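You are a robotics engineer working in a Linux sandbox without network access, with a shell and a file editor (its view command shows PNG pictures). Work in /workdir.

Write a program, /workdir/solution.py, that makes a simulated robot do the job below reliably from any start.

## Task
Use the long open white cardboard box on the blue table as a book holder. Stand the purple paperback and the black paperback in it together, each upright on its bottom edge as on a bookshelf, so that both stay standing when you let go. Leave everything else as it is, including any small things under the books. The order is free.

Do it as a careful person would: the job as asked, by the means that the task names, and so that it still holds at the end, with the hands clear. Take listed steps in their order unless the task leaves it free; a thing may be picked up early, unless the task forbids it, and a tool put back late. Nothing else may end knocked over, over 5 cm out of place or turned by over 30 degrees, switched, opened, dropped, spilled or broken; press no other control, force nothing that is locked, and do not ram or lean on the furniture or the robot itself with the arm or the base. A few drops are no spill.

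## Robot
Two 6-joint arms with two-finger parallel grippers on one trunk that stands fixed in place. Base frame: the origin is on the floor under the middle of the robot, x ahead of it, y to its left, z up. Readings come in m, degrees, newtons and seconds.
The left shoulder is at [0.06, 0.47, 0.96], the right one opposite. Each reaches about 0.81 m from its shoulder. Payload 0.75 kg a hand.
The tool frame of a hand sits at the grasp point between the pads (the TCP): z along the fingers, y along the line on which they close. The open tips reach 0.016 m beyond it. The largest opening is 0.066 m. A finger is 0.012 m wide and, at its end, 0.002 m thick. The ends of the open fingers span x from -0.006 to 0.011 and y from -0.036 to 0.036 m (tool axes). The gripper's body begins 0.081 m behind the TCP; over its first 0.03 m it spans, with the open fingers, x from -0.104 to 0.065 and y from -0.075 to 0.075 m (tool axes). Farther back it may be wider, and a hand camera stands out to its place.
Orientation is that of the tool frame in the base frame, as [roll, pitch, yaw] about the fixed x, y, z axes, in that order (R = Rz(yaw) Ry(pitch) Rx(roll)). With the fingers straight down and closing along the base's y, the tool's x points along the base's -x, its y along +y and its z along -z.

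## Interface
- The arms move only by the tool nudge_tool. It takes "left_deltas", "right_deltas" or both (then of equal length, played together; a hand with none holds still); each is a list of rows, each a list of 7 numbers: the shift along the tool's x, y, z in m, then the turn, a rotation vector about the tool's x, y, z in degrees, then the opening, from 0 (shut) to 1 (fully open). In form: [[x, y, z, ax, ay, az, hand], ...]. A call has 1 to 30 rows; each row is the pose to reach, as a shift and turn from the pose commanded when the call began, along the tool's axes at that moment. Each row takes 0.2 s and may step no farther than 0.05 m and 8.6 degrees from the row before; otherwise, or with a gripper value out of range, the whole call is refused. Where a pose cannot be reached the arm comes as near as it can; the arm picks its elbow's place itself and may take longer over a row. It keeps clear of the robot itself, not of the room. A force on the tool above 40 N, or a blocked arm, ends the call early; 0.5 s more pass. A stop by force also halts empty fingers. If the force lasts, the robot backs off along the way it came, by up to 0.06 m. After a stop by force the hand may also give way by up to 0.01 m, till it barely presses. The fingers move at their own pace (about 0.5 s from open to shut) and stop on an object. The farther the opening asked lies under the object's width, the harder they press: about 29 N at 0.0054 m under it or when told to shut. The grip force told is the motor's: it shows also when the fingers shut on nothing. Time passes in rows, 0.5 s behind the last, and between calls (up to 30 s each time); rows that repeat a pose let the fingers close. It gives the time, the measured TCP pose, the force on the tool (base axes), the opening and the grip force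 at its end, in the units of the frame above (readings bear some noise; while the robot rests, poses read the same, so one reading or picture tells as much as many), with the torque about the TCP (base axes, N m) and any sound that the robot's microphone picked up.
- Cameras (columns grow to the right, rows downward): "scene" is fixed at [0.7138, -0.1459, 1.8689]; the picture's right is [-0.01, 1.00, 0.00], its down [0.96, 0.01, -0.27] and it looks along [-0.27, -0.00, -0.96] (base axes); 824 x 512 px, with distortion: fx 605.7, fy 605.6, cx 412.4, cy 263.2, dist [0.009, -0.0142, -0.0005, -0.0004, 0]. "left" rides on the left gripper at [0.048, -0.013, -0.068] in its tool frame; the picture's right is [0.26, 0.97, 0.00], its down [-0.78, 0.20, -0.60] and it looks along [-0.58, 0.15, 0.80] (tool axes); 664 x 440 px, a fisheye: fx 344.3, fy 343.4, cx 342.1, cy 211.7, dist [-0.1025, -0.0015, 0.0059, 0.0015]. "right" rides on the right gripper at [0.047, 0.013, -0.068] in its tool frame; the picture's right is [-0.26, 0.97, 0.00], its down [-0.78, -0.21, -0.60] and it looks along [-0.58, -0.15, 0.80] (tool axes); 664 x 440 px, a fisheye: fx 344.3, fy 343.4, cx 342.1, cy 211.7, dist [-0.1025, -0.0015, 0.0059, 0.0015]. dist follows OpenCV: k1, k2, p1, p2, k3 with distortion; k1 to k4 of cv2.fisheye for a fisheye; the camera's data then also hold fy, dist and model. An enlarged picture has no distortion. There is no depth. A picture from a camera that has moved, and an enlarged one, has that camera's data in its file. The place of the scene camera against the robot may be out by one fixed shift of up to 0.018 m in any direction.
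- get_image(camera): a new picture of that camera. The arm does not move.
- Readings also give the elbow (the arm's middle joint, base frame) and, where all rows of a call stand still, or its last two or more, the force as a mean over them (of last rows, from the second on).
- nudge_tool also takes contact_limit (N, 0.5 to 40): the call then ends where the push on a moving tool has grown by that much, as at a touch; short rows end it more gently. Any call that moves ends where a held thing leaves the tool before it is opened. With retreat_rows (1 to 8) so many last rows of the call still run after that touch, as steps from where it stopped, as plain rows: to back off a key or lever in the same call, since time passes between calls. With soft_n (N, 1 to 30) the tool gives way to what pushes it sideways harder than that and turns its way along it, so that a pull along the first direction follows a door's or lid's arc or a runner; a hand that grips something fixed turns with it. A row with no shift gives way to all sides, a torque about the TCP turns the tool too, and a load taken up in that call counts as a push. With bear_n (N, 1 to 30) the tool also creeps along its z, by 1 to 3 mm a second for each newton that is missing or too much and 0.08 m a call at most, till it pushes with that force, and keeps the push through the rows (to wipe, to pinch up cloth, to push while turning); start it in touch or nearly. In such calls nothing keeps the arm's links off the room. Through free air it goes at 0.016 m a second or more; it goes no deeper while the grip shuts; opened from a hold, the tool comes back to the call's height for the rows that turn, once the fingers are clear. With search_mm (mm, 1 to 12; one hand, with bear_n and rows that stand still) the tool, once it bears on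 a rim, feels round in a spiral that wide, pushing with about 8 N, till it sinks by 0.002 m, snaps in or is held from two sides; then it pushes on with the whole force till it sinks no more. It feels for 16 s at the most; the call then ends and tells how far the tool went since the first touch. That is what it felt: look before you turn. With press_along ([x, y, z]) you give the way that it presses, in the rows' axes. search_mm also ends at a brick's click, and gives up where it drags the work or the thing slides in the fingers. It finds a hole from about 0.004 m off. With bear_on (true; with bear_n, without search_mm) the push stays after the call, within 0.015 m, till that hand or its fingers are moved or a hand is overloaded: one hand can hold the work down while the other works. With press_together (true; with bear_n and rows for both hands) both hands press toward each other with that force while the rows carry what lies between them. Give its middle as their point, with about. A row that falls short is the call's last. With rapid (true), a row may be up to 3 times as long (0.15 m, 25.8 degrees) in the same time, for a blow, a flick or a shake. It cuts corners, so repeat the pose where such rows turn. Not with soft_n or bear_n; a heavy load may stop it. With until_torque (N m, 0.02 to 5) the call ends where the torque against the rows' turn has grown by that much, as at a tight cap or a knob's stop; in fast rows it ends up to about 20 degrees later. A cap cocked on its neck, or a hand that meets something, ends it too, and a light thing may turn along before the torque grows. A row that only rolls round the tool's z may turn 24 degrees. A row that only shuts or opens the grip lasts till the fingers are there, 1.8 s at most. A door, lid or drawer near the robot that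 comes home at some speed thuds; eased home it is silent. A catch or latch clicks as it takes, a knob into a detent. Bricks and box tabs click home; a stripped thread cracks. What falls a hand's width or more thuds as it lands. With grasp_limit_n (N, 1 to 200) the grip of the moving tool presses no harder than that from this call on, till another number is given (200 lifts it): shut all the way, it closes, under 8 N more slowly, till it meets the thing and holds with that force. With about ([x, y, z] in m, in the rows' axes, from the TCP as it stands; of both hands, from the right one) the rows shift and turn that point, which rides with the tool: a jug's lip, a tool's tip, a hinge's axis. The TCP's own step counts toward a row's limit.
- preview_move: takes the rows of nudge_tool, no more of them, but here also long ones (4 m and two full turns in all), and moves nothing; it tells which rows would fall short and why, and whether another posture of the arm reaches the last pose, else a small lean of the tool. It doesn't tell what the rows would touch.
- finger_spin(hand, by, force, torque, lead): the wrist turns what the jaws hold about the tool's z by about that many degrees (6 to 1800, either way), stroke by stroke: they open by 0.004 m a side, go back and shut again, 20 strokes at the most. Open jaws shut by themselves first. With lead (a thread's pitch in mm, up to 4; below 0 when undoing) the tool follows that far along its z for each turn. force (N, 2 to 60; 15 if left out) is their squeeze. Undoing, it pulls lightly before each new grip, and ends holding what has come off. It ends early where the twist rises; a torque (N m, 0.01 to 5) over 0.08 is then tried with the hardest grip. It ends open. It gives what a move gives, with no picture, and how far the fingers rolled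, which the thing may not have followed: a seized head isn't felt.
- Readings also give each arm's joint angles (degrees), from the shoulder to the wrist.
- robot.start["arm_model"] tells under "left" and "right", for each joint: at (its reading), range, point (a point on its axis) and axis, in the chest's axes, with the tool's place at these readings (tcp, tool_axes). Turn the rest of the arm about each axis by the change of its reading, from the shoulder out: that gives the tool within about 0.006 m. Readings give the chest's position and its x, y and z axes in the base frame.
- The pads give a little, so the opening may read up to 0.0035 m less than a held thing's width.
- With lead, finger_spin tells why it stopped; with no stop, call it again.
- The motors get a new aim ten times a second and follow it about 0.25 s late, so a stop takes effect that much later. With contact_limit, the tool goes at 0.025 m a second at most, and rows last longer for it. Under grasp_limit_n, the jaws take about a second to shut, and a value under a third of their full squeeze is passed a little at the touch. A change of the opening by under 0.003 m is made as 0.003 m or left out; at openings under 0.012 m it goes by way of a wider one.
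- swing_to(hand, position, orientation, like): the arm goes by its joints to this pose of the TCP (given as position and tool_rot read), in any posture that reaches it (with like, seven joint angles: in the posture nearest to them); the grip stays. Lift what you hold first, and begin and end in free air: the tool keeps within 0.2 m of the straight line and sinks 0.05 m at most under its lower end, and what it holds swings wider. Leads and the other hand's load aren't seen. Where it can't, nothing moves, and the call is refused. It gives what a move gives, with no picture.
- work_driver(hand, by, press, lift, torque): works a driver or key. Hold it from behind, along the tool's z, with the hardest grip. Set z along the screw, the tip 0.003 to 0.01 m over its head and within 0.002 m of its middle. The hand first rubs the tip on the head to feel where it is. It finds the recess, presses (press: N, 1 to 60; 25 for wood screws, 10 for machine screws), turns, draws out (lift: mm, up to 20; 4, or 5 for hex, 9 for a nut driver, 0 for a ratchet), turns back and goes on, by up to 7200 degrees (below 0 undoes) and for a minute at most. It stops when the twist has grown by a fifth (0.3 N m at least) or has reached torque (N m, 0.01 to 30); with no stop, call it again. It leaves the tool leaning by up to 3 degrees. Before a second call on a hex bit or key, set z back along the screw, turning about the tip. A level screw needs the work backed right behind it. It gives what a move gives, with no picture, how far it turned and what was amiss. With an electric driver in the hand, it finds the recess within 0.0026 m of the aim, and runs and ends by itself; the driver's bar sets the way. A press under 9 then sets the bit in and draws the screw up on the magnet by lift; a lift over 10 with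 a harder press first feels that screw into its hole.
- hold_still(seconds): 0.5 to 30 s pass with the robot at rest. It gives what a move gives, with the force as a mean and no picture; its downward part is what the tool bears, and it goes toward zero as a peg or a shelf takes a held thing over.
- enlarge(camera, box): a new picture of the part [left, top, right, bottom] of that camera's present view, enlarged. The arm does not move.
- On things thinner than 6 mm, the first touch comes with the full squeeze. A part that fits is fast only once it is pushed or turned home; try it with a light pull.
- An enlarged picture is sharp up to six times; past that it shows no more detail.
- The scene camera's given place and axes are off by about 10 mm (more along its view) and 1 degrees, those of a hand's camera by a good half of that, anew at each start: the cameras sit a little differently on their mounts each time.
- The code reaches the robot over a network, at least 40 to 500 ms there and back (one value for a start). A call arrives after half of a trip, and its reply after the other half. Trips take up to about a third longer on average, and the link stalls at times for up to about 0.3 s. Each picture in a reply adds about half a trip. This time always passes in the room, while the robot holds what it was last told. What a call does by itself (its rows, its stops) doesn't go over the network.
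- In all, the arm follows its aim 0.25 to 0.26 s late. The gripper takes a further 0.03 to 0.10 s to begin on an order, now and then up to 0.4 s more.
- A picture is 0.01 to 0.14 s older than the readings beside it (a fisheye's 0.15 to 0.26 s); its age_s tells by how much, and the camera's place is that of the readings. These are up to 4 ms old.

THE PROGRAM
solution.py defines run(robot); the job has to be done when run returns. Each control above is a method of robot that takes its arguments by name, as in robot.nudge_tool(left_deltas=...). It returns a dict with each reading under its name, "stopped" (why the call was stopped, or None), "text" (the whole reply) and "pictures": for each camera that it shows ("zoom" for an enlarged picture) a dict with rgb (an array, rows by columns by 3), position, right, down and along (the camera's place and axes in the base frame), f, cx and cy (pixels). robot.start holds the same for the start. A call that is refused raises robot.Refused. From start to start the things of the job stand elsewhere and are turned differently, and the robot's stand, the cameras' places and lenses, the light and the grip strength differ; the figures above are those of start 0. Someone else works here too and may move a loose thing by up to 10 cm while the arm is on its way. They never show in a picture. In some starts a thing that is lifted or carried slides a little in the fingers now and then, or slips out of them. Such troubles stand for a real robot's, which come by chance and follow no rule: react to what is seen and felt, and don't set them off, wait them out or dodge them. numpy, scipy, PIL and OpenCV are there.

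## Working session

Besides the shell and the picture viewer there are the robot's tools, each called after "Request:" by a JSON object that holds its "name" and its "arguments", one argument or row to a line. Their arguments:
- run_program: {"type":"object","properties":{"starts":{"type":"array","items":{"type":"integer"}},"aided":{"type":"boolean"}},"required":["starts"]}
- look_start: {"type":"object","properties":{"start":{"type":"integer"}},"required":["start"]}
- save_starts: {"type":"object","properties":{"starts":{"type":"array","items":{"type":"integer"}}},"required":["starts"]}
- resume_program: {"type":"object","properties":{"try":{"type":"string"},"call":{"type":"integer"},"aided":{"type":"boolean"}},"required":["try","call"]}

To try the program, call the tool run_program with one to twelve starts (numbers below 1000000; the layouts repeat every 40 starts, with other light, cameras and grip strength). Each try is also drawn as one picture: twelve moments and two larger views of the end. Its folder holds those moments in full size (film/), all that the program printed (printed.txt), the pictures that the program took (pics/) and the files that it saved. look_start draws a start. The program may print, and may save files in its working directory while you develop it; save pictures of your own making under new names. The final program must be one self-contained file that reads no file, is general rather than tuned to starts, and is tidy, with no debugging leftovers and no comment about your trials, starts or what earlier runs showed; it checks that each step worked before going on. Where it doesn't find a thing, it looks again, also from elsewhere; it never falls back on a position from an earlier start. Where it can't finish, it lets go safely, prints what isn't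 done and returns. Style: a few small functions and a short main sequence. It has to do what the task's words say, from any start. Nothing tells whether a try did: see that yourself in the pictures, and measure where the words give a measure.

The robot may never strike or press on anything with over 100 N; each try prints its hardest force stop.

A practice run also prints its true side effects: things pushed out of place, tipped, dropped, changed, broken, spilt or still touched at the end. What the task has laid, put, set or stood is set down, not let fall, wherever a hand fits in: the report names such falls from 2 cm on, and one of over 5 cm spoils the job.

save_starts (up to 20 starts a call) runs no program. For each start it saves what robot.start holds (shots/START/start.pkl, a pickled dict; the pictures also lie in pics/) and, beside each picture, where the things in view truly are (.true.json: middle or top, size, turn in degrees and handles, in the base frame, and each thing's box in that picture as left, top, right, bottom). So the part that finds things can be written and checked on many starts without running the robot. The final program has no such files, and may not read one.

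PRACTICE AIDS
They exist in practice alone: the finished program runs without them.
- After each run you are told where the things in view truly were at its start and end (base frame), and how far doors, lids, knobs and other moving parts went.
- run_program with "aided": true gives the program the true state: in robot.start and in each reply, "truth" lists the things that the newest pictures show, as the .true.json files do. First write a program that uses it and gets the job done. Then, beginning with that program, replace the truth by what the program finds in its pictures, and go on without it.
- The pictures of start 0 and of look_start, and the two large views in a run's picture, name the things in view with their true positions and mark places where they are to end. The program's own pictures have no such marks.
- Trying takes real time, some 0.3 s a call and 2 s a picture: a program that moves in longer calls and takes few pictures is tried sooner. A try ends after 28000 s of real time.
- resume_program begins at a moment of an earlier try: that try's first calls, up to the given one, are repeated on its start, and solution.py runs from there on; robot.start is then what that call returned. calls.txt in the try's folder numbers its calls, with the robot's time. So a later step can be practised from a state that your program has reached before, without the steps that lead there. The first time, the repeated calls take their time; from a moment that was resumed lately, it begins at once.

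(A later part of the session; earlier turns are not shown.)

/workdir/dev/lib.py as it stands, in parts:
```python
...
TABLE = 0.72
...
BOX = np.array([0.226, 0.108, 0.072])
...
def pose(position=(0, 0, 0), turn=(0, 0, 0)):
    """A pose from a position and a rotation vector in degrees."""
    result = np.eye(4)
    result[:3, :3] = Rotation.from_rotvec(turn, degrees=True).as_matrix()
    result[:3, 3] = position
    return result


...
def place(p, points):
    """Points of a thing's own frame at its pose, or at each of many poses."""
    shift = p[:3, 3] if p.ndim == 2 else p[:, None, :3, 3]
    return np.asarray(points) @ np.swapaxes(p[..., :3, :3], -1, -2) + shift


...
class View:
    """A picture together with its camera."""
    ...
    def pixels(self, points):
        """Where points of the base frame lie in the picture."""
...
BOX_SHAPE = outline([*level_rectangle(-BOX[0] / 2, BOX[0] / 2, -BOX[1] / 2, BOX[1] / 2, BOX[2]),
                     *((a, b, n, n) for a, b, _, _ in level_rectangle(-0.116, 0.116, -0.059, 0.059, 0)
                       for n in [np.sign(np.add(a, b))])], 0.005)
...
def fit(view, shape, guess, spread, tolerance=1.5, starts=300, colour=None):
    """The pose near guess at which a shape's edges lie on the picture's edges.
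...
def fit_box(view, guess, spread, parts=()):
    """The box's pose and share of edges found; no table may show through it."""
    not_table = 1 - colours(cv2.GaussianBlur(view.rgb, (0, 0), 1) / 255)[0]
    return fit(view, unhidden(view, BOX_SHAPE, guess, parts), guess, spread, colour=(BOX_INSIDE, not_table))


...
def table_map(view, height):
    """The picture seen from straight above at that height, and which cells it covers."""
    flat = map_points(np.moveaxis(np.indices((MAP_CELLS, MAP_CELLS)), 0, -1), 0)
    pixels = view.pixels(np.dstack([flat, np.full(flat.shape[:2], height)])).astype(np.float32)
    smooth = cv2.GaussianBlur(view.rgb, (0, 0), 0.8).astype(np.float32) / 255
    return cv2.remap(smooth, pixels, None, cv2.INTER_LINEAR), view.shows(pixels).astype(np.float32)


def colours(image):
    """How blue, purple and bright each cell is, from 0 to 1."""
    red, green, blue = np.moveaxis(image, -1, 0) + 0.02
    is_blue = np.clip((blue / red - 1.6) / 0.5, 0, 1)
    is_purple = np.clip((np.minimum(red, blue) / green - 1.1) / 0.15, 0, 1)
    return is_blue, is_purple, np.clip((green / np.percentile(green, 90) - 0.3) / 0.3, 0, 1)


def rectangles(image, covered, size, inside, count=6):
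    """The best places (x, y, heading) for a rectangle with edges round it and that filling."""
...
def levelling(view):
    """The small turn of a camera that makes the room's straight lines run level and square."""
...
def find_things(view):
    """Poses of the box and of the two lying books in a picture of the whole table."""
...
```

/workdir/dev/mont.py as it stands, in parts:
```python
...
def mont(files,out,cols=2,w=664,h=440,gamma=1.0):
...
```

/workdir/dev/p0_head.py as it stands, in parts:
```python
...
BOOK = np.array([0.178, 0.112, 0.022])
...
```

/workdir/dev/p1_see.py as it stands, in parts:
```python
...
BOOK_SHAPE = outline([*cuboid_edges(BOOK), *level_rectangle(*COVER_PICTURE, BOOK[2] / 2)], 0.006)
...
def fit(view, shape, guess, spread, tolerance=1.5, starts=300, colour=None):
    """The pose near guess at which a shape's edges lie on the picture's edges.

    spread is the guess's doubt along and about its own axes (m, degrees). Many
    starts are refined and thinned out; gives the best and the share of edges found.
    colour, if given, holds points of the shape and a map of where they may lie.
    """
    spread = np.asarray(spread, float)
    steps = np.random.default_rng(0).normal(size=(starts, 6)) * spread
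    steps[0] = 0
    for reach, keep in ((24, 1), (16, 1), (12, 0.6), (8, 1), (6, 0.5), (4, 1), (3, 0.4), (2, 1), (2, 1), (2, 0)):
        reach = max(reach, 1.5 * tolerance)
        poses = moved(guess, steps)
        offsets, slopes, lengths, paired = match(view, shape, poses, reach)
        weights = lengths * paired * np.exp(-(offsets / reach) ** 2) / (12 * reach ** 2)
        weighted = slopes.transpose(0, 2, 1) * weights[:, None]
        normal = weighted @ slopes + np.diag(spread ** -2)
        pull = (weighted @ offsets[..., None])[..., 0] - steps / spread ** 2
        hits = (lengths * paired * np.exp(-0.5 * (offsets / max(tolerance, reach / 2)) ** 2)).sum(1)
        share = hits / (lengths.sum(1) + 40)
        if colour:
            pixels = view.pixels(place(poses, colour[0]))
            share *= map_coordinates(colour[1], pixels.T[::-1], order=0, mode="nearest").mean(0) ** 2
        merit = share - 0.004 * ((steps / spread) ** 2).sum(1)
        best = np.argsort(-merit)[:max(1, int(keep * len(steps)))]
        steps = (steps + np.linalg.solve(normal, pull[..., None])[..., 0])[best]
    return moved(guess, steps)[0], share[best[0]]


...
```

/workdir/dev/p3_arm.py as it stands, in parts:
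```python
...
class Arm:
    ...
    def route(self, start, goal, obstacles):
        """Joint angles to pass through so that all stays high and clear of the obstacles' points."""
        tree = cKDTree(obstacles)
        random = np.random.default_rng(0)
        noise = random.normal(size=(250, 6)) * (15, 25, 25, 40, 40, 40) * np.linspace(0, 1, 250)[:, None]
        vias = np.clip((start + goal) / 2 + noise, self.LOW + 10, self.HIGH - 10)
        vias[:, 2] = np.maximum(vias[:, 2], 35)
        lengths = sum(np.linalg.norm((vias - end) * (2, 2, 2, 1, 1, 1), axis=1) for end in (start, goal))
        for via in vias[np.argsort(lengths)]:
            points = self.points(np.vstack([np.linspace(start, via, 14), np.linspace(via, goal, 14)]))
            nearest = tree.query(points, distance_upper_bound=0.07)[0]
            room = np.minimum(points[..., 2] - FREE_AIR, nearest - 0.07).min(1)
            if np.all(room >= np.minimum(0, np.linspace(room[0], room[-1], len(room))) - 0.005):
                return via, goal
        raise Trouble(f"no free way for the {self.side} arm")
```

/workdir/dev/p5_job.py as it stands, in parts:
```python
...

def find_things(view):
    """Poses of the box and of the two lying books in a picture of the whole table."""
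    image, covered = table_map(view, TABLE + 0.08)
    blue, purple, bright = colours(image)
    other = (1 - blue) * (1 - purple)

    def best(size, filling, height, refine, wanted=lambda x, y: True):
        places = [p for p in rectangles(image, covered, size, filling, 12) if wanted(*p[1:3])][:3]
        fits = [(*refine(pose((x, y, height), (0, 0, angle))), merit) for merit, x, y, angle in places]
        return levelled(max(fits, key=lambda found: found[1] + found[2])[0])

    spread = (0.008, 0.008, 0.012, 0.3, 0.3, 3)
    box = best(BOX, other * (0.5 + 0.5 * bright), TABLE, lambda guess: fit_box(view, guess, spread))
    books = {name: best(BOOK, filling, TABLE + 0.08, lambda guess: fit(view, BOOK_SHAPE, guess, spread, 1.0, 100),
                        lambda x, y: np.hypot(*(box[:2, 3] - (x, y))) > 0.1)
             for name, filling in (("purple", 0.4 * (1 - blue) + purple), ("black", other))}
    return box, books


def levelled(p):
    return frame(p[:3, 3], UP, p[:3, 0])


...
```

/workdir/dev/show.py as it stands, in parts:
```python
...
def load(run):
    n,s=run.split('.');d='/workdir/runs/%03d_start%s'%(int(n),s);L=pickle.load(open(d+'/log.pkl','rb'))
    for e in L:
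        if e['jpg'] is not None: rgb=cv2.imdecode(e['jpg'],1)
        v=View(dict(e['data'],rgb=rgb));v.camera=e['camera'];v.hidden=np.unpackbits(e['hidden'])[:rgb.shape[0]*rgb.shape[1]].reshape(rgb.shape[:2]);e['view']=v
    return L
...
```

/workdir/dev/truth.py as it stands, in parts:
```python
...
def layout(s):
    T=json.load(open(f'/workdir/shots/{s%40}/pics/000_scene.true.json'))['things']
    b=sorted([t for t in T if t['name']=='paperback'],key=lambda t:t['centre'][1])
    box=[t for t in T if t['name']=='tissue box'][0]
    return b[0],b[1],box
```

```bash
cd /workdir/dev; cat dbg.py build.sh show.py t_find.py truth.py t_crop.py mont.py
```

```text
# ---- development only
import pickle as _pk, sys as _sys, traceback as _tb
np.set_printoptions(suppress=True, linewidth=220, precision=3)
_LOG=[];_ST={'truth':None,'n':0,'readings':None}
def _tr(truth):
    return ' '.join('%s%s y%d t%d f%.3f'%(t['name'][:3],np.array(t['centre']),t['yaw'],t['tilt'],t['foot_top_z'][0]) for t in (truth or []) if t['name'] in('paperback','tissue box'))
class _Spy:
    def __init__(s,robot): s._r=robot;s.start=robot.start;s.Refused=robot.Refused
    def __getattr__(s,name):
        f=getattr(s._r,name)
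        def g(**kw):
            r=f(**kw);_ST['n']+=1
            if r.get('pictures'):
                _ST['truth']=r.get('truth')
                for p in r['pictures'].values(): p['call']=_ST['n']
                print('#%d %s %s'%(_ST['n'],kw.get('camera'),_tr(r.get('truth'))))
            else:
                k=kw.get('hand') or ('left' if 'left_deltas' in kw else 'right');_ST['readings']={a:b for a,b in r.items() if a not in('text','pictures')}
                who='<'.join(x.name for x in _tb.extract_stack()[-6:-2][::-1])
                extra=[l for l in r['text'].split('\n') if not l.startswith(('time_s','left_','right_','chest')) and 'joints allow' not in l and l.strip()]
                print('   #%d t%.0f %s %s p%s q%s F%s w%.4f %s %s'%(_ST['n'],r['time_s'],k[0],who,np.array(r[k+'_position']),np.round(np.delete(r[k+'_joint angles'],2)).astype(int),np.round(r[k+'_ft_force']).astype(int),r[k+'_gripper_width'],r['stopped'] or '',extra or ''))
            return r
        return g
_fit=fit
def fit(view,shape,guess,spread,*a,**kw):
    p,share=_fit(view,shape,guess,spread,*a,**kw)
    who=_tb.extract_stack()[-2].name
    if any(x.name=='find_things' for x in _tb.extract_stack()): return p,share
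    d=inv(guess)@p;kind='fing' if shape is FINGERS_SHAPE else 'box' if shape[0][:,2].max()>0.05 else 'book'
    ax=p[:3,0] if abs(p[2,0])>0.7 else p[:3,2]
    print('      fit %s %s share %.2f n%d at %s h%.1f lean(y,z) %s step %s %s'%(who,kind,share,shape.shape[1],p[:3,3],heading(p[:,1] if abs(p[2,0])>0.7 else p[:,0]),np.degrees(p[2,1:3] if abs(p[2,0])>0.7 else p[2,:2]).round(1),(d[:3,3]*1000).round(),turn_of(d).round(1)))
    _LOG.append(dict(who=who,kind=kind,data={k:v for k,v in view.data.items() if k!='rgb'},jpg=cv2.imencode('.png',view.rgb)[1] if not _LOG or _LOG[-1]['data'].get('call')!=view.data.get('call') else None,camera=view.camera.copy(),hidden=np.packbits(view.hidden),shape=shape,guess=guess,spread=spread,args=a,kw={k:v for k,v in kw.items() if k!='colour'},pose=p,share=share,truth=_ST['truth'],readings=_ST['readings']))
    return p,share
_run=run
def run(robot):
    out=_sys.stdout;_sys.stdout=f=open('trace.txt','w')
    try: _run(_Spy(robot))
    except Exception: _tb.print_exc(file=f);_tb.print_exc(file=out,limit=-3)
    f.close();_sys.stdout=out
    _pk.dump(_LOG,open('log.pkl','wb'))
cd /workdir/dev
cat p0_head.py p1_see.py p2_level.py p3_arm.py p4_plan.py p5_job.py > lib.py
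if [ "$1" = final ]; then cp lib.py ../solution.py; else cat lib.py dbg.py > ../solution.py; fi
python3 -m py_compile ../solution.py && wc -l ../solution.py
import sys,glob,pickle
from lib import *
from mont import mont
def load(run):
    n,s=run.split('.');d='/workdir/runs/%03d_start%s'%(int(n),s);L=pickle.load(open(d+'/log.pkl','rb'))
    for e in L:
        if e['jpg'] is not None: rgb=cv2.imdecode(e['jpg'],1)
        v=View(dict(e['data'],rgb=rgb));v.camera=e['camera'];v.hidden=np.unpackbits(e['hidden'])[:rgb.shape[0]*rgb.shape[1]].reshape(rgb.shape[:2]);e['view']=v
    return L
def overlay(im,v,shape,p,col,r=1):
    off,sl,seen,paired=match(v,shape,p[None],4);seen=seen>0;px=v.pixels(place(p,shape[0]))
    for q,ok in zip(px[seen[0]],(paired[0]&(np.abs(off[0])<3))[seen[0]]):
        cv2.circle(im,tuple(np.int32(q*16)),int(16*r*1.5),col if ok else (0,0,255),-1,cv2.LINE_AA,4)
def picture(v):
    im=(255*(v.rgb[...,::-1]/255.)**0.8).astype(np.uint8).copy()
    cs,_=cv2.findContours(v.hidden,cv2.RETR_LIST,cv2.CHAIN_APPROX_SIMPLE);cv2.drawContours(im,cs,-1,(255,255,0),1)
    return im
if __name__=='__main__':
    ims={}
    for spec in sys.argv[3:]:
        run,*sel=spec.split(':');L=load(run);sel=[int(x) for x in sel[0].split(',')] if sel else None
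        for e in L:
            c=e['data'].get('call',0)
            if sel and c not in sel: continue
            if (run,c) not in ims:
                ims[run,c]=picture(e['view']);cv2.putText(ims[run,c],'%s #%d %.2f'%(run,c,e['share']),(5,22),0,0.8,(0,255,255),2)
            overlay(ims[run,c],e['view'],e['shape'],e['pose'],(0,255,0) if e['kind']=='book' else (0,220,255))
    w=int(sys.argv[2]);mont(list(ims.values()),'/workdir/view/a.png',int(sys.argv[1]),w,int(w*0.665))
from lib import *
from truth import *; import pickle,time
np.set_printoptions(suppress=True,linewidth=200)
for s in range(40):
    d=pickle.load(open(f'../shots/{s}/start.pkl','rb'));v=View(d['pictures']['scene']);T=layout(s);t0=time.time()
    v.camera[:3,:3]=levelling(v)@v.camera[:3,:3]
    box,B=find_things(v);e=[(B['purple'][:3,3]-T[0]['centre']),B['black'][:3,3]-T[1]['centre'],box[:3,3]-[*T[2]['centre'][:2],0.72]]
    print(s,(e[0]*1000).round(),((e[1]-e[0])*1000).round(),((e[2]-e[0])*1000).round(),round(heading(B['purple'][:,0]),1),round(heading(B['black'][:,0]),1),round((heading(box[:,0])-T[2]['yaw']+90)%180-90,1),round(time.time()-t0,1))
import json,numpy as np
def layout(s):
    T=json.load(open(f'/workdir/shots/{s%40}/pics/000_scene.true.json'))['things']
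    b=sorted([t for t in T if t['name']=='paperback'],key=lambda t:t['centre'][1])
    box=[t for t in T if t['name']=='tissue box'][0]
    return b[0],b[1],box
from show import *
ims=[]
for spec in sys.argv[1:]:
    run,c=spec.split(':')
    for e in load(run):
        if e['data'].get('call')==int(c) and e['kind']=='box':
            v=e['view'];px=v.pixels(place(e['pose'],BOX_SHAPE[0]));m=(px.min(0)+px.max(0))/2;h=(px.max(0)-px.min(0)).max()/2+20;k=900/(2*h)
            M=np.array([[k,0,450-k*m[0]],[0,k,450-k*m[1]]]);im=cv2.warpAffine(v.rgb[...,::-1],M,(900,900),flags=cv2.INTER_CUBIC);im=(255*(im/255.)**0.8).astype(np.uint8)
            for q in px[::2]: cv2.circle(im,tuple(np.int32((q*k+M[:,2]))),2,(0,0,255),-1)
            ims.append(im);break
mont(ims,'../view/a.png',2,900,900)
import sys,cv2,numpy as np
def mont(files,out,cols=2,w=664,h=440,gamma=1.0):
    ims=[]
    for f in files:
        im=cv2.imread(f) if isinstance(f,str) else f
        s=min(w/im.shape[1],h/im.shape[0]); im=cv2.resize(im,None,fx=s,fy=s,interpolation=cv2.INTER_AREA if s<1 else cv2.INTER_CUBIC)
        if gamma!=1: im=(255*(im/255.)**gamma).astype(np.uint8)
        c=np.zeros((h,w,3),np.uint8); c[:im.shape[0],:im.shape[1]]=im[:h,:w]
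        if isinstance(f,str): cv2.putText(c,f.split('/')[-1][:-4],(4,16),0,0.5,(0,255,255),1)
        ims.append(c)
    while len(ims)%cols: ims.append(np.zeros_like(ims[0]))
    cv2.imwrite(out,np.vstack([np.hstack(ims[i:i+cols]) for i in range(0,len(ims),cols)]))
if __name__=='__main__':
    mont(sys.argv[4:],'/workdir/view/'+sys.argv[1]+'.png',int(sys.argv[2]),int(sys.argv[3]),int(int(sys.argv[3])*0.665),0.8)
```

```bash
cd /workdir/dev; sh build.sh; cat > t_boxov.py <<'EOF'
import sys,pickle
from lib import *
from truth import *
from mont import mont
ims=[]
for s in map(int,sys.argv[1:]):
    d=pickle.load(open(f'../shots/{s}/start.pkl','rb'));v=View(d['pictures']['scene']);T=layout(s)
    v.camera[:3,:3]=levelling(v)@v.camera[:3,:3]
    box,B=find_things(v)
    sh=B['purple'][:3,3]-T[0]['centre']
    tb=pose(np.array([*T[2]['centre'][:2],0.72])+sh,(0,0,T[2]['yaw']))
    px=v.pixels(place(box,BOX_SHAPE[0]));m=(px.min(0)+px.max(0))/2;h=(px.max(0)-px.min(0)).max()/2+12;k=500/(2*h)
    M=np.array([[k,0,250-k*m[0]],[0,k,250-k*m[1]]]);im=cv2.warpAffine(v.rgb[...,::-1],M,(500,500),flags=cv2.INTER_CUBIC);im=(255*(im/255.)**0.8).astype(np.uint8)
    for q in px[::2]: cv2.circle(im,tuple(np.int32((q*k+M[:,2]))),2,(0,0,255),-1)
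    for q in v.pixels(place(tb,BOX_SHAPE[0]))[::2]: cv2.circle(im,tuple(np.int32((q*k+M[:,2]))),1,(0,255,0),-1)
    cv2.putText(im,'%d %s'%(s,((box[:3,3]-tb[:3,3])*1000).round()),(5,22),0,0.7,(0,255,255),2)
    ims.append(im)
mont(ims,'../view/a.png',3,500,500)
EOF
python3 t_boxov.py 1 3 5 10 13 16
```

```text
898 ../solution.py
```

View /workdir/view/a.png

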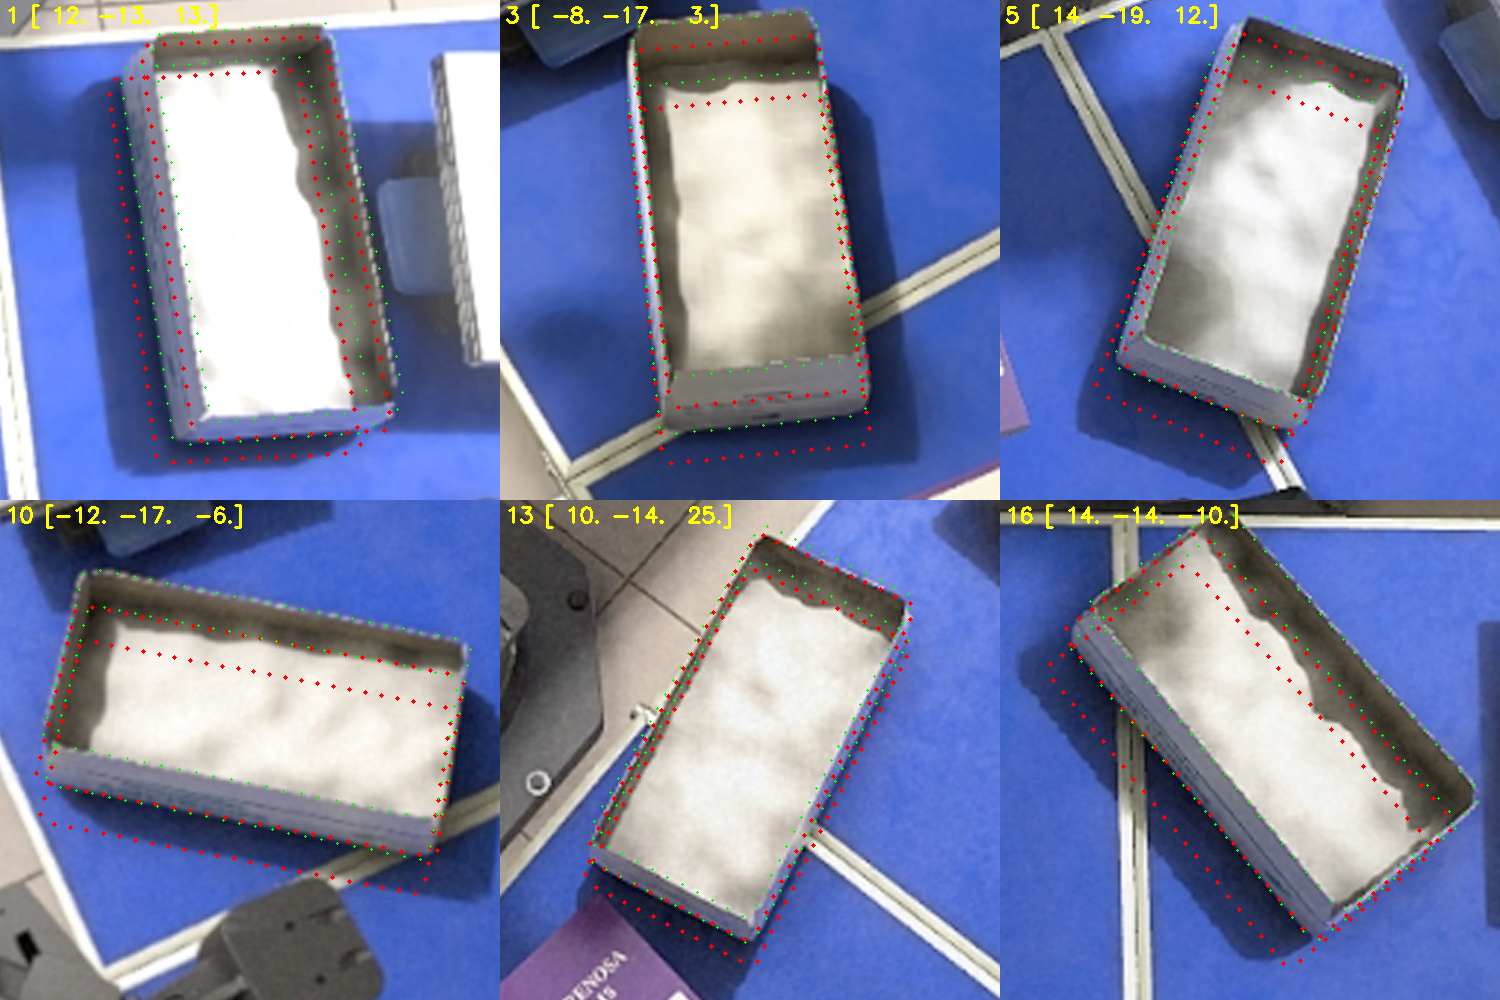

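```bash
cd /workdir/dev; cat > t_boxd.py <<'EOF'
import sys,pickle
from lib import *
from truth import *
np.set_printoptions(suppress=True,linewidth=200,precision=2)
for s in map(int,sys.argv[1:]):
    d=pickle.load(open(f'../shots/{s}/start.pkl','rb'));v=View(d['pictures']['scene']);T=layout(s)
    v.camera[:3,:3]=levelling(v)@v.camera[:3,:3]
    box,B=find_things(v)
    sh=B['purple'][:3,3]-T[0]['centre']
    tb=pose(np.array([*T[2]['centre'][:2],0.72])+sh,(0,0,T[2]['yaw']))
    image, covered = table_map(v, TABLE + 0.08);blue, purple, bright = colours(image);other = (1 - blue) * (1 - purple)
    r=rectangles(image, covered, BOX, other * (0.5 + 0.5 * bright), 3)
    print(s,[ (round(m,2),((np.array([x,y])-tb[:2,3])*1000).round(),round((a-T[2]['yaw']+90)%180-90)) for m,x,y,a in r])
    for nm,g in (('fit',box),('true',tb)):
        p,share=fit(v,BOX_SHAPE,g,(0.002,0.002,0.002,0.1,0.1,0.5),starts=20)
        p2,share2=fit_box(v,g,(0.002,0.002,0.002,0.1,0.1,0.5))
        print('   ',nm,round(share,2),((p[:3,3]-tb[:3,3])*1000).round(),round(share2,2),((p2[:3,3]-tb[:3,3])*1000).round())
EOF
python3 t_boxd.py 1 3 5 10 13 16
```

```text
1 [(np.float32(2.22), array([ 13., -22.]), 0), (np.float32(2.07), array([-14., 161.]), -6), (np.float32(1.93), array([-350.,  479.]), -90)]
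    fit 0.62 [ 12. -12.  14.] 0.29 [ 12. -12.  14.]
    true 0.7 [-1. -2. -0.] 0.64 [-1. -2. -0.]
3 [(np.float32(2.32), array([-11., -24.]), -2), (np.float32(1.9), array([ 7., 15.]), 4), (np.float32(1.89), array([-269.,  459.]), -68)]
    fit 0.59 [ -8. -17.   3.] 0.48 [ -8. -17.   3.]
    true 0.65 [0. 1. 0.] 0.65 [0. 1. 0.]
5 [(np.float32(2.37), array([ 14., -26.]), -3), (np.float32(2.08), array([-52., 250.]), 45), (np.float32(1.97), array([ 44., -56.]), -6)]
    fit 0.53 [ 15. -19.  12.] 0.43 [ 15. -19.  12.]
    true 0.7 [ 1. -1. -1.] 0.69 [ 1. -1. -1.]
10 [(np.float32(2.31), array([ -5., -16.]), 1), (np.float32(1.97), array([-23., 209.]), 37), (np.float32(1.96), array([ 28., -43.]), -17)]
    fit 0.61 [-12. -17.  -6.] 0.43 [-12. -17.  -6.]
    true 0.74 [-0. -1. -1.] 0.74 [-0. -1. -1.]
13 [(np.float32(2.18), array([ 14., -16.]), 1), (np.float32(1.93), array([ 59., 275.]), 76), (np.float32(1.91), array([-154.,  539.]), 85)]
    fit 0.71 [  9. -14.  25.] 0.43 [  9. -14.  25.]
    true 0.68 [ 2. -1. -1.] 0.61 [ 2. -1. -1.]
16 [(np.float32(2.32), array([ 15., -15.]), 1), (np.float32(2.01), array([ 18., 231.]), -44), (np.float32(1.95), array([-234., -558.]), -38)]
    fit 0.49 [ 14. -14. -10.] 0.32 [ 14. -14. -10.]
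    true 0.62 [0. 1. 0.] 0.62 [0. 1. 0.]
```

```bash
cd /workdir/dev; python3 - <<'EOF'
s=open('p1_see.py').read()
s=s.replace('''    steps = np.random.default_rng(0).normal(size=(starts, 6)) * spread
    steps[0] = 0
''','''    random = np.random.default_rng(0)
    steps, boldness = random.normal(size=(starts, 6)) * spread, random.uniform(0.15, 1, (starts, 1))
    steps[0] = 0
''')
s=s.replace('''        weights = lengths * paired * np.exp(-(offsets / reach) ** 2) / (12 * reach ** 2)
''','''        grasp = np.maximum(reach * boldness, 1.5 * tolerance)
        weights = lengths * paired * np.exp(-(offsets / grasp) ** 2) / (12 * grasp ** 2)
''')
s=s.replace('''        steps = (steps + np.linalg.solve(normal, pull[..., None])[..., 0])[best]
''','''        steps, boldness = (steps + np.linalg.solve(normal, pull[..., None])[..., 0])[best], boldness[best]
''')
open('p1_see.py','w').write(s)
s=open('p5_job.py').read()
old=s[s.index('def find_things'):s.index('def levelled')]
new='''def find_things(view):
    """Poses of the box and of the two lying books in a picture of the whole table."""

    def best(size, seen_at, height, filling, refine, wanted=lambda x, y: True):
        image, covered = table_map(view, seen_at)
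        places = [p for p in rectangles(image, covered, size, filling(*colours(image)), 12) if wanted(*p[1:3])][:3]
        fits = [(*refine(pose((x, y, height), (0, 0, angle))), merit) for merit, x, y, angle in places]
        return levelled(max(fits, key=lambda found: found[1] + found[2])[0])

    spread = (0.008, 0.008, 0.012, 0.3, 0.3, 3)
    box = best(BOX, TABLE + BOX[2] / 2, TABLE, lambda blue, purple, bright: (1 - blue) * (1 - purple) * (0.5 + 0.5 * bright),
               lambda guess: fit_box(view, guess, spread))
    fillings = {"purple": lambda blue, purple, _: 0.4 * (1 - blue) + purple,
                "black": lambda blue, purple, _: (1 - blue) * (1 - purple)}
    books = {name: best(BOOK, TABLE + 0.08, TABLE + 0.08, filling, lambda guess: fit(view, BOOK_SHAPE, guess, spread, 1.0, 100),
                        lambda x, y: np.hypot(*(box[:2, 3] - (x, y))) > 0.1)
             for name, filling in fillings.items()}
    return box, books


'''
s=s.replace(old,new)
open('p5_job.py','w').write(s)
EOF
sh build.sh; time python3 t_find.py
```

```text
901 ../solution.py
0 [12.  8. -0.] [-1.  1. -5.] [ 2. -3. -1.] -7.6 -4.2 -0.0 3.7
1 [ 6. 12. -2.] [-1. -2. -2.] [-1. -3.  1.] -7.4 -4.6 0.4 3.8
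2 [-15.   6.   8.] [ 0.  2. -3.] [-1. -1. -6.] -7.4 -4.5 0.3 3.7
3 [-14.   6.  -3.] [-1. -3.  2.] [0. 1. 3.] -7.8 -3.9 0.0 3.8
4 [-2.  0.  6.] [ 0. -0.  1.] [ 3. -3. -3.] -7.5 -4.2 0.0 3.7
5 [ -2. -10.  -7.] [ 0. -2.  0.] [ 2. -2.  1.] -7.7 -4.6 -0.5 3.8
6 [-7. -6.  8.] [1. 1. 3.] [ 1. -0.  3.] -7.7 -4.4 0.2 3.6
7 [ 8. 14. -6.] [ 0. -1.  2.] [2. 1. 4.] -7.5 -4.1 0.2 3.8
8 [-22.  -5.  -5.] [1. 1. 3.] [-1.  0.  3.] -7.6 -4.1 0.2 3.7
9 [5. 9. 2.] [1. 1. 4.] [ 2.  3. 11.] -7.8 -4.4 0.1 3.7
10 [-20.  -1.  -1.] [-0. -2.  1.] [-0. -1. -2.] -7.4 -4.7 0.0 3.6
11 [-12.  -5.  -3.] [ 1. -0.  2.] [2. 1. 3.] -7.5 -4.0 -0.2 3.7
12 [15. -0.  3.] [1. 1. 5.] [2. 2. 1.] -7.7 -4.2 -0.3 3.9
13 [-14.  -1. -23.] [ 1. -7.  8.] [ 3. -3.  5.] -7.5 -3.8 0.5 3.9
14 [13.  2.  4.] [-1.  3. -6.] [ 2.  1. -4.] -7.4 -4.2 0.5 3.8
15 [ -8. -15.  -6.] [ 0. -2. -2.] [ 3. -4.  4.] -7.4 -4.3 1.8 3.7
16 [  7. -10.   7.] [-1.  2. -7.] [ 0.  2. -4.] -7.6 -4.6 -0.2 3.9
17 [12. -6.  1.] [0. 1. 2.] [ 1.  1. -7.] -7.4 -4.2 -0.4 3.9
18 [15. -2. -6.] [-2. -5.  5.] [ 1. -4. -4.] -7.4 -4.5 -0.5 3.9
19 [ 0. -6. -7.] [ 0. -1. -1.] [ 1. -1.  2.] -7.6 -4.1 -0.7 3.9
20 [-16.  -5. -14.] [ 1. -2.  3.] [ 4. -1. 11.] -7.5 -4.1 0.3 3.8
21 [-12.  -7. -17.] [-0. -3. -2.] [-1. -3.  4.] -7.4 -3.8 -0.4 3.7
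22 [ 21. -11.  -3.] [-1. -0. -5.] [ 2. -0. -2.] -7.5 -4.2 0.3 3.7
23 [ 4.  1. -5.] [-0.  0. -2.] [ 0. -0.  3.] -7.6 -4.7 0.3 3.8
24 [-5. 14. 17.] [ -2.  10. -12.] [ -2.   7. -10.] -7.7 -4.0 0.5 3.9
25 [ -4. -10.  -4.] [ 1. -1.  2.] [-1. -2.  1.] -7.5 -4.3 -0.2 3.8
26 [ 11. -13.  -5.] [-0. -2. -2.] [-0. -4.  0.] -7.5 -4.1 0.5 3.8
27 [ 8. -8. 10.] [ 1.  2. -3.] [2. 1. 4.] -7.9 -4.8 0.3 3.8
28 [-3. -9.  5.] [-1.  3. -5.] [ 1. -1. -3.] -7.5 -4.5 -0.1 3.9
29 [-18.   2.  -3.] [ 0.  0. -2.] [-1. -2.  2.] -7.9 -4.0 0.0 3.9
30 [  2.  18. -11.] [ 1. -5.  1.] [ 0. -3. -3.] -7.2 -4.3 -0.7 3.7
31 [-1. 13.  6.] [ 0.  1. -2.] [-1.  2. -3.] -7.6 -4.4 -0.1 3.7
32 [ 7. -4.  7.] [ 0.  3. -2.] [ 1.  4. -4.] -8.1 -4.2 0.9 3.8
33 [ -6. -23.   9.] [ -2.   2. -10.] [-3. -4. -2.] -7.7 -4.0 0.3 3.8
34 [-13.   6.  -2.] [ 1. -1.  2.] [-1.  0. -2.] -7.6 -4.1 -0.4 3.8
35 [-4. -3.  3.] [ 1. -0.  2.] [-0.  1. -1.] -7.6 -4.3 -0.4 3.8
36 [  6.  14. -19.] [ 0. -6.  4.] [ 0. -5.  2.] -7.3 -4.3 0.2 3.7
37 [  8.  -6. -12.] [ 1. -4.  0.] [ 1. -6.  0.] -7.9 -4.4 0.2 3.6
38 [-4. -4.  9.] [ 0. -0.  4.] [ 2. -0. -3.] -7.8 -4.4 -0.4 3.6
39 [  6. -16.  -9.] [ 1. -4.  1.] [ 2. -4.  7.] -8.1 -4.5 -0.0 3.8
real	2m31.083s
user	2m41.033s
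sys	0m4.281s
```

Request:
{"name": "run_program", "arguments": {
  "starts": [2,3,5,6,7,8,9,10],
  "aided": true
}}

```text
start 2: the program ran to its end; ended at 180 s after 161 calls; force stops 0; side effects: none; picture: runs/010_start2/film.png
truly, at the start (base frame, m): paperback middle [0.601, -0.238, 0.799], turned 88.0 degrees; tissue box middle [0.612, -0.076, 0.756], turned -34.0 degrees; paperback middle [0.6, 0.257, 0.799], turned 88.0 degrees
truly, at the end (base frame, m): paperback middle [0.574, -0.075, 0.812], turned 57.0 degrees; tissue box middle [0.612, -0.076, 0.756], turned -34.0 degrees; paperback middle [0.621, -0.046, 0.812], turned 57.0 degrees
truly, parts that move: lid inner wheel turns from 0 (shut) to 360 (open) degrees: 0 at the start, 0 to 0 on the way, 0 at the end; lid inner castor turns from 0 (shut) to 360 (open) degrees: 1.9 at the start, 1.9 to 1.9 on the way, 1.9 at the end; back right wheel turns from 0 (shut) to 360 (open) degrees: 0 at the start, 0 to 0 on the way, 0 at the end; back right castor turns from 0 (shut) to 360 (open) degrees: -2.2 at the start, -2.2 to -2.2 on the way, -2.2 at the end; lid outer wheel turns from 0 (shut) to 360 (open) degrees: -0 at the start, -0 to -0 on the way, -0 at the end; back left wheel turns from 0 (shut) to 360 (open) degrees: -0 at the start, -0 to -0 on the way, -0 at the end; back left castor turns from 0 (shut) to 360 (open) degrees: 2.2 at the start, 2.2 to 2.2 on the way, 2.2 at the end

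start 3: the program ran to its end; ended at 98 s after 77 calls; force stops 1, the hardest at 40 N; side effects: paperback is still touched; picture: runs/010_start3/film.png
truly, at the start (base frame, m): paperback middle [0.551, -0.188, 0.799], turned 88.0 degrees; tissue box middle [0.562, 0.077, 0.756], turned -115.0 degrees; paperback middle [0.55, 0.307, 0.799], turned 88.0 degrees; soap box middle [0.55, 0.3, 0.771], turned -180.0 degrees; power bank middle [0.55, 0.3, 0.746], turned -180.0 degrees; wallet middle [0.55, 0.3, 0.729], turned -180.0 degrees
truly, at the end (base frame, m): paperback middle [0.551, -0.188, 0.799], turned 88.0 degrees; tissue box middle [0.562, 0.077, 0.756], turned -115.0 degrees; paperback middle [0.578, 0.072, 0.894], turned -26.0 degrees; soap box middle [0.55, 0.3, 0.771], turned -180.0 degrees; power bank middle [0.55, 0.3, 0.746], turned -180.0 degrees; wallet middle [0.55, 0.3, 0.729], turned -180.0 degrees; back left wheel middle [0.728, 0.249, 0.754], turned to -0.0 degrees (shut 0.0, open 360.0); soap box middle [0.55, -0.2, 0.771], turned -180.0 degrees; back left castor middle [0.748, 0.239, 0.754], turned to 2.2 degrees (shut 0.0, open 360.0); soap box middle [0.55, -0.2, 0.737], turned -180.0 degrees; back right wheel middle [0.728, 0.545, 0.754], turned to 0.0 degrees (shut 0.0, open 360.0); back right castor middle [0.748, 0.555, 0.754], turned to -2.2 degrees (shut 0.0, open 360.0)
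truly, parts that move: back right wheel turns from 0 (shut) to 360 (open) degrees: 0 at the start, 0 to 0 on the way, 0 at the end; back right castor turns from 0 (shut) to 360 (open) degrees: -2.2 at the start, -2.2 to -2.2 on the way, -2.2 at the end; lid inner wheel turns from 0 (shut) to 360 (open) degrees: 0 at the start, 0 to 0 on the way, 0 at the end; lid inner castor turns from 0 (shut) to 360 (open) degrees: 1.9 at the start, 1.9 to 1.9 on the way, 1.9 at the end; back left wheel turns from 0 (shut) to 360 (open) degrees: -0 at the start, -0 to -0 on the way, -0 at the end; back left castor turns from 0 (shut) to 360 (open) degrees: 2.2 at the start, 2.2 to 2.2 on the way, 2.2 at the end
Traceback (most recent call last):
  File "solution.py", line 512, in go
    self.shift(target, step)
    ~~~~~~~~~~^^^^^^^^^^^^^^
  File "solution.py", line 507, in shift
    self.call("nudge_tool", **{self.side + "_deltas": rows})
    ~~~~~~~~~^^^^^^^^^^^^^^^^^^^^^^^^^^^^^^^^^^^^^^^^^^^^^^^
  File "solution.py", line 498, in call
    raise Trouble(f"the {self.side} arm stopped: {reply['stopped']}")
<run_path>.Trouble: the right arm stopped: stopped in row 1 (right hand): the force on the tool passed its limit at 40 N (the readings are from after the stop); the commanded pose is now the measured one

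start 5: the program ran to its end; ended at 188 s after 174 calls; force stops 0; side effects: none; picture: runs/010_start5/film.png
truly, at the start (base frame, m): paperback middle [0.501, -0.238, 0.799], turned 88.0 degrees; tissue box middle [0.533, 0.008, 0.756], turned 135.0 degrees; paperback middle [0.5, 0.257, 0.799], turned 88.0 degrees; power bank middle [0.5, 0.25, 0.746], turned -180.0 degrees; wallet middle [0.5, 0.25, 0.729], turned 180.0 degrees; back left wheel middle [0.678, 0.199, 0.754], turned to -0.0 degrees (shut 0.0, open 360.0); back left castor middle [0.698, 0.189, 0.754], turned to 2.2 degrees (shut 0.0, open 360.0)
truly, at the end (base frame, m): paperback middle [0.492, 0.016, 0.812], turned 44.0 degrees; tissue box middle [0.533, 0.008, 0.756], turned 135.0 degrees; paperback middle [0.556, 0.028, 0.812], turned 41.0 degrees
truly, parts that move: back left wheel turns from 0 (shut) to 360 (open) degrees: -0 at the start, -0 to -0 on the way, -0 at the end; back left castor turns from 0 (shut) to 360 (open) degrees: 2.2 at the start, 2.2 to 2.2 on the way, 2.2 at the end; back right wheel turns from 0 (shut) to 360 (open) degrees: 0 at the start, 0 to 0 on the way, 0 at the end; back right castor turns from 0 (shut) to 360 (open) degrees: -2.2 at the start, -2.2 to -2.2 on the way, -2.2 at the end; lid inner wheel turns from 0 (shut) to 360 (open) degrees: 0 at the start, 0 to 0 on the way, 0 at the end; lid inner castor turns from 0 (shut) to 360 (open) degrees: 1.9 at the start, 1.9 to 1.9 on the way, 1.9 at the end

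start 6: the program ran to its end; ended at 208 s after 139 calls; force stops 0; side effects: none; picture: runs/010_start6/film.png
truly, at the start (base frame, m): paperback middle [0.551, -0.238, 0.799], turned 88.0 degrees; tissue box middle [0.521, -0.003, 0.756], turned 9.0 degrees; paperback middle [0.55, 0.257, 0.799], turned 88.0 degrees; power bank middle [0.55, 0.25, 0.746], turned -180.0 degrees; wallet middle [0.55, 0.25, 0.729], turned 180.0 degrees
truly, at the end (base frame, m): paperback middle [0.526, -0.033, 0.812], turned -81.0 degrees; tissue box middle [0.521, -0.003, 0.756], turned 9.0 degrees; paperback middle [0.484, 0.018, 0.812], turned 99.0 degrees
truly, parts that move: back right wheel turns from 0 (shut) to 360 (open) degrees: 0 at the start, 0 to 0 on the way, 0 at the end; back right castor turns from 0 (shut) to 360 (open) degrees: -2.2 at the start, -2.2 to -2.2 on the way, -2.2 at the end; back left wheel turns from 0 (shut) to 360 (open) degrees: -0 at the start, -0 to -0 on the way, -0 at the end; back left castor turns from 0 (shut) to 360 (open) degrees: 2.2 at the start, 2.2 to 2.2 on the way, 2.2 at the end

start 7: the program ran to its end; ended at 176 s after 161 calls; force stops 0; side effects: none; picture: runs/010_start7/film.png
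truly, at the start (base frame, m): paperback middle [0.501, -0.288, 0.799], turned 88.0 degrees; tissue box middle [0.516, -0.154, 0.756], turned 178.0 degrees; paperback middle [0.5, 0.207, 0.799], turned 88.0 degrees; soap box middle [0.5, 0.2, 0.771], turned 180.0 degrees; power bank middle [0.5, 0.2, 0.746], turned -180.0 degrees; wallet middle [0.5, 0.2, 0.729], turned 180.0 degrees; back left wheel middle [0.678, 0.149, 0.754], turned to -0.0 degrees (shut 0.0, open 360.0); back left castor middle [0.698, 0.139, 0.754], turned to 2.2 degrees (shut 0.0, open 360.0); soap box middle [0.5, -0.3, 0.737], turned 180.0 degrees
truly, at the end (base frame, m): paperback middle [0.487, -0.122, 0.812], turned -92.0 degrees; tissue box middle [0.516, -0.154, 0.756], turned 178.0 degrees; paperback middle [0.512, -0.175, 0.812], turned -92.0 degrees; soap box middle [0.5, -0.3, 0.771], turned 180.0 degrees
truly, parts that move: back left wheel turns from 0 (shut) to 360 (open) degrees: -0 at the start, -0 to -0 on the way, -0 at the end; back left castor turns from 0 (shut) to 360 (open) degrees: 2.2 at the start, 2.2 to 2.2 on the way, 2.2 at the end; back right wheel turns from 0 (shut) to 360 (open) degrees: 0 at the start, 0 to 0 on the way, 0 at the end; lid inner castor turns from 0 (shut) to 360 (open) degrees: 1.9 at the start, 1.9 to 1.9 on the way, 1.9 at the end; lid inner wheel turns from 0 (shut) to 360 (open) degrees: 0 at the start, 0 to 0 on the way, 0 at the end; back right castor turns from 0 (shut) to 360 (open) degrees: -2.2 at the start, -2.2 to -2.2 on the way, -2.2 at the end; lid outer wheel turns from 0 (shut) to 360 (open) degrees: -0 at the start, -0 to -0 on the way, -0 at the end

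start 8: the program ran to its end; ended at 240 s after 192 calls; force stops 0; side effects: none; picture: runs/010_start8/film.png
truly, at the start (base frame, m): paperback middle [0.551, -0.288, 0.799], turned 88.0 degrees; tissue box middle [0.569, -0.029, 0.756], turned -51.0 degrees; paperback middle [0.55, 0.207, 0.799], turned 88.0 degrees; soap box middle [0.55, -0.3, 0.737], turned -180.0 degrees; soap box middle [0.55, 0.2, 0.771], turned -180.0 degrees; power bank middle [0.55, 0.2, 0.746], turned -180.0 degrees
truly, at the end (base frame, m): paperback middle [0.528, -0.015, 0.812], turned 40.0 degrees; tissue box middle [0.569, -0.029, 0.756], turned -51.0 degrees; paperback middle [0.591, -0.005, 0.812], turned 39.0 degrees
truly, parts that move: back right wheel turns from 0 (shut) to 360 (open) degrees: 0 at the start, 0 to 0 on the way, 0 at the end; back right castor turns from 0 (shut) to 360 (open) degrees: -2.2 at the start, -2.2 to -2.2 on the way, -2.2 at the end; lid inner wheel turns from 0 (shut) to 360 (open) degrees: 0 at the start, 0 to 0 on the way, 0 at the end; lid inner castor turns from 0 (shut) to 360 (open) degrees: 1.9 at the start, 1.9 to 1.9 on the way, 1.9 at the end; back left wheel turns from 0 (shut) to 360 (open) degrees: -0 at the start, -0 to -0 on the way, -0 at the end; back left castor turns from 0 (shut) to 360 (open) degrees: 2.2 at the start, 2.2 to 2.2 on the way, 2.2 at the end

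start 9: the program ran to its end; ended at 244 s after 177 calls; force stops 0; side effects: none; picture: runs/010_start9/film.png
truly, at the start (base frame, m): paperback middle [0.501, -0.238, 0.799], turned 88.0 degrees; tissue box middle [0.507, -0.061, 0.756], turned 143.0 degrees; paperback middle [0.5, 0.257, 0.799], turned 88.0 degrees; soap box middle [0.5, -0.25, 0.737], turned 180.0 degrees; soap box middle [0.5, 0.25, 0.771], turned 180.0 degrees; power bank middle [0.5, 0.25, 0.746], turned -180.0 degrees; wallet middle [0.5, 0.25, 0.729], turned 180.0 degrees
truly, at the end (base frame, m): paperback middle [0.52, -0.04, 0.812], turned 54.0 degrees; tissue box middle [0.507, -0.061, 0.756], turned 143.0 degrees; paperback middle [0.456, -0.056, 0.812], turned 53.0 degrees
truly, parts that move: back left wheel turns from 0 (shut) to 360 (open) degrees: -0 at the start, -0 to -0 on the way, -0 at the end; back left castor turns from 0 (shut) to 360 (open) degrees: 2.2 at the start, 2.2 to 2.2 on the way, 2.2 at the end; back right wheel turns from 0 (shut) to 360 (open) degrees: 0 at the start, 0 to 0 on the way, 0 at the end; back right castor turns from 0 (shut) to 360 (open) degrees: -2.2 at the start, -2.2 to -2.2 on the way, -2.2 at the end; lid inner wheel turns from 0 (shut) to 360 (open) degrees: 0 at the start, 0 to 0 on the way, 0 at the end; lid inner castor turns from 0 (shut) to 360 (open) degrees: 1.9 at the start, 1.9 to 1.9 on the way, 1.9 at the end

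start 10: the program ran to its end; ended at 246 s after 183 calls; force stops 0; side effects: none; picture: runs/010_start10/film.png
truly, at the start (base frame, m): paperback middle [0.551, -0.288, 0.799], turned 88.0 degrees; tissue box middle [0.55, 0.001, 0.756], turned -37.0 degrees; paperback middle [0.55, 0.207, 0.799], turned 88.0 degrees; soap box middle [0.55, -0.3, 0.737], turned -180.0 degrees; soap box middle [0.55, 0.2, 0.771], turned -180.0 degrees; power bank middle [0.55, 0.2, 0.746], turned -180.0 degrees; wallet middle [0.55, 0.2, 0.729], turned -180.0 degrees
truly, at the end (base frame, m): paperback middle [0.503, 0.014, 0.812], turned 54.0 degrees; tissue box middle [0.55, 0.001, 0.756], turned -37.0 degrees; paperback middle [0.567, 0.017, 0.812], turned 51.0 degrees
truly, parts that move: back right wheel turns from 0 (shut) to 360 (open) degrees: 0 at the start, 0 to 0 on the way, 0 at the end; back right castor turns from 0 (shut) to 360 (open) degrees: -2.2 at the start, -2.2 to -2.2 on the way, -2.2 at the end; lid inner wheel turns from 0 (shut) to 360 (open) degrees: 0 at the start, 0 to 0 on the way, 0 at the end; lid inner castor turns from 0 (shut) to 360 (open) degrees: 1.9 at the start, 1.9 to 1.9 on the way, 1.9 at the end; back left wheel turns from 0 (shut) to 360 (open) degrees: -0 at the start, -0 to -0 on the way, -0 at the end; back left castor turns from 0 (shut) to 360 (open) degrees: 2.2 at the start, 2.2 to 2.2 on the way, 2.2 at the end
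```

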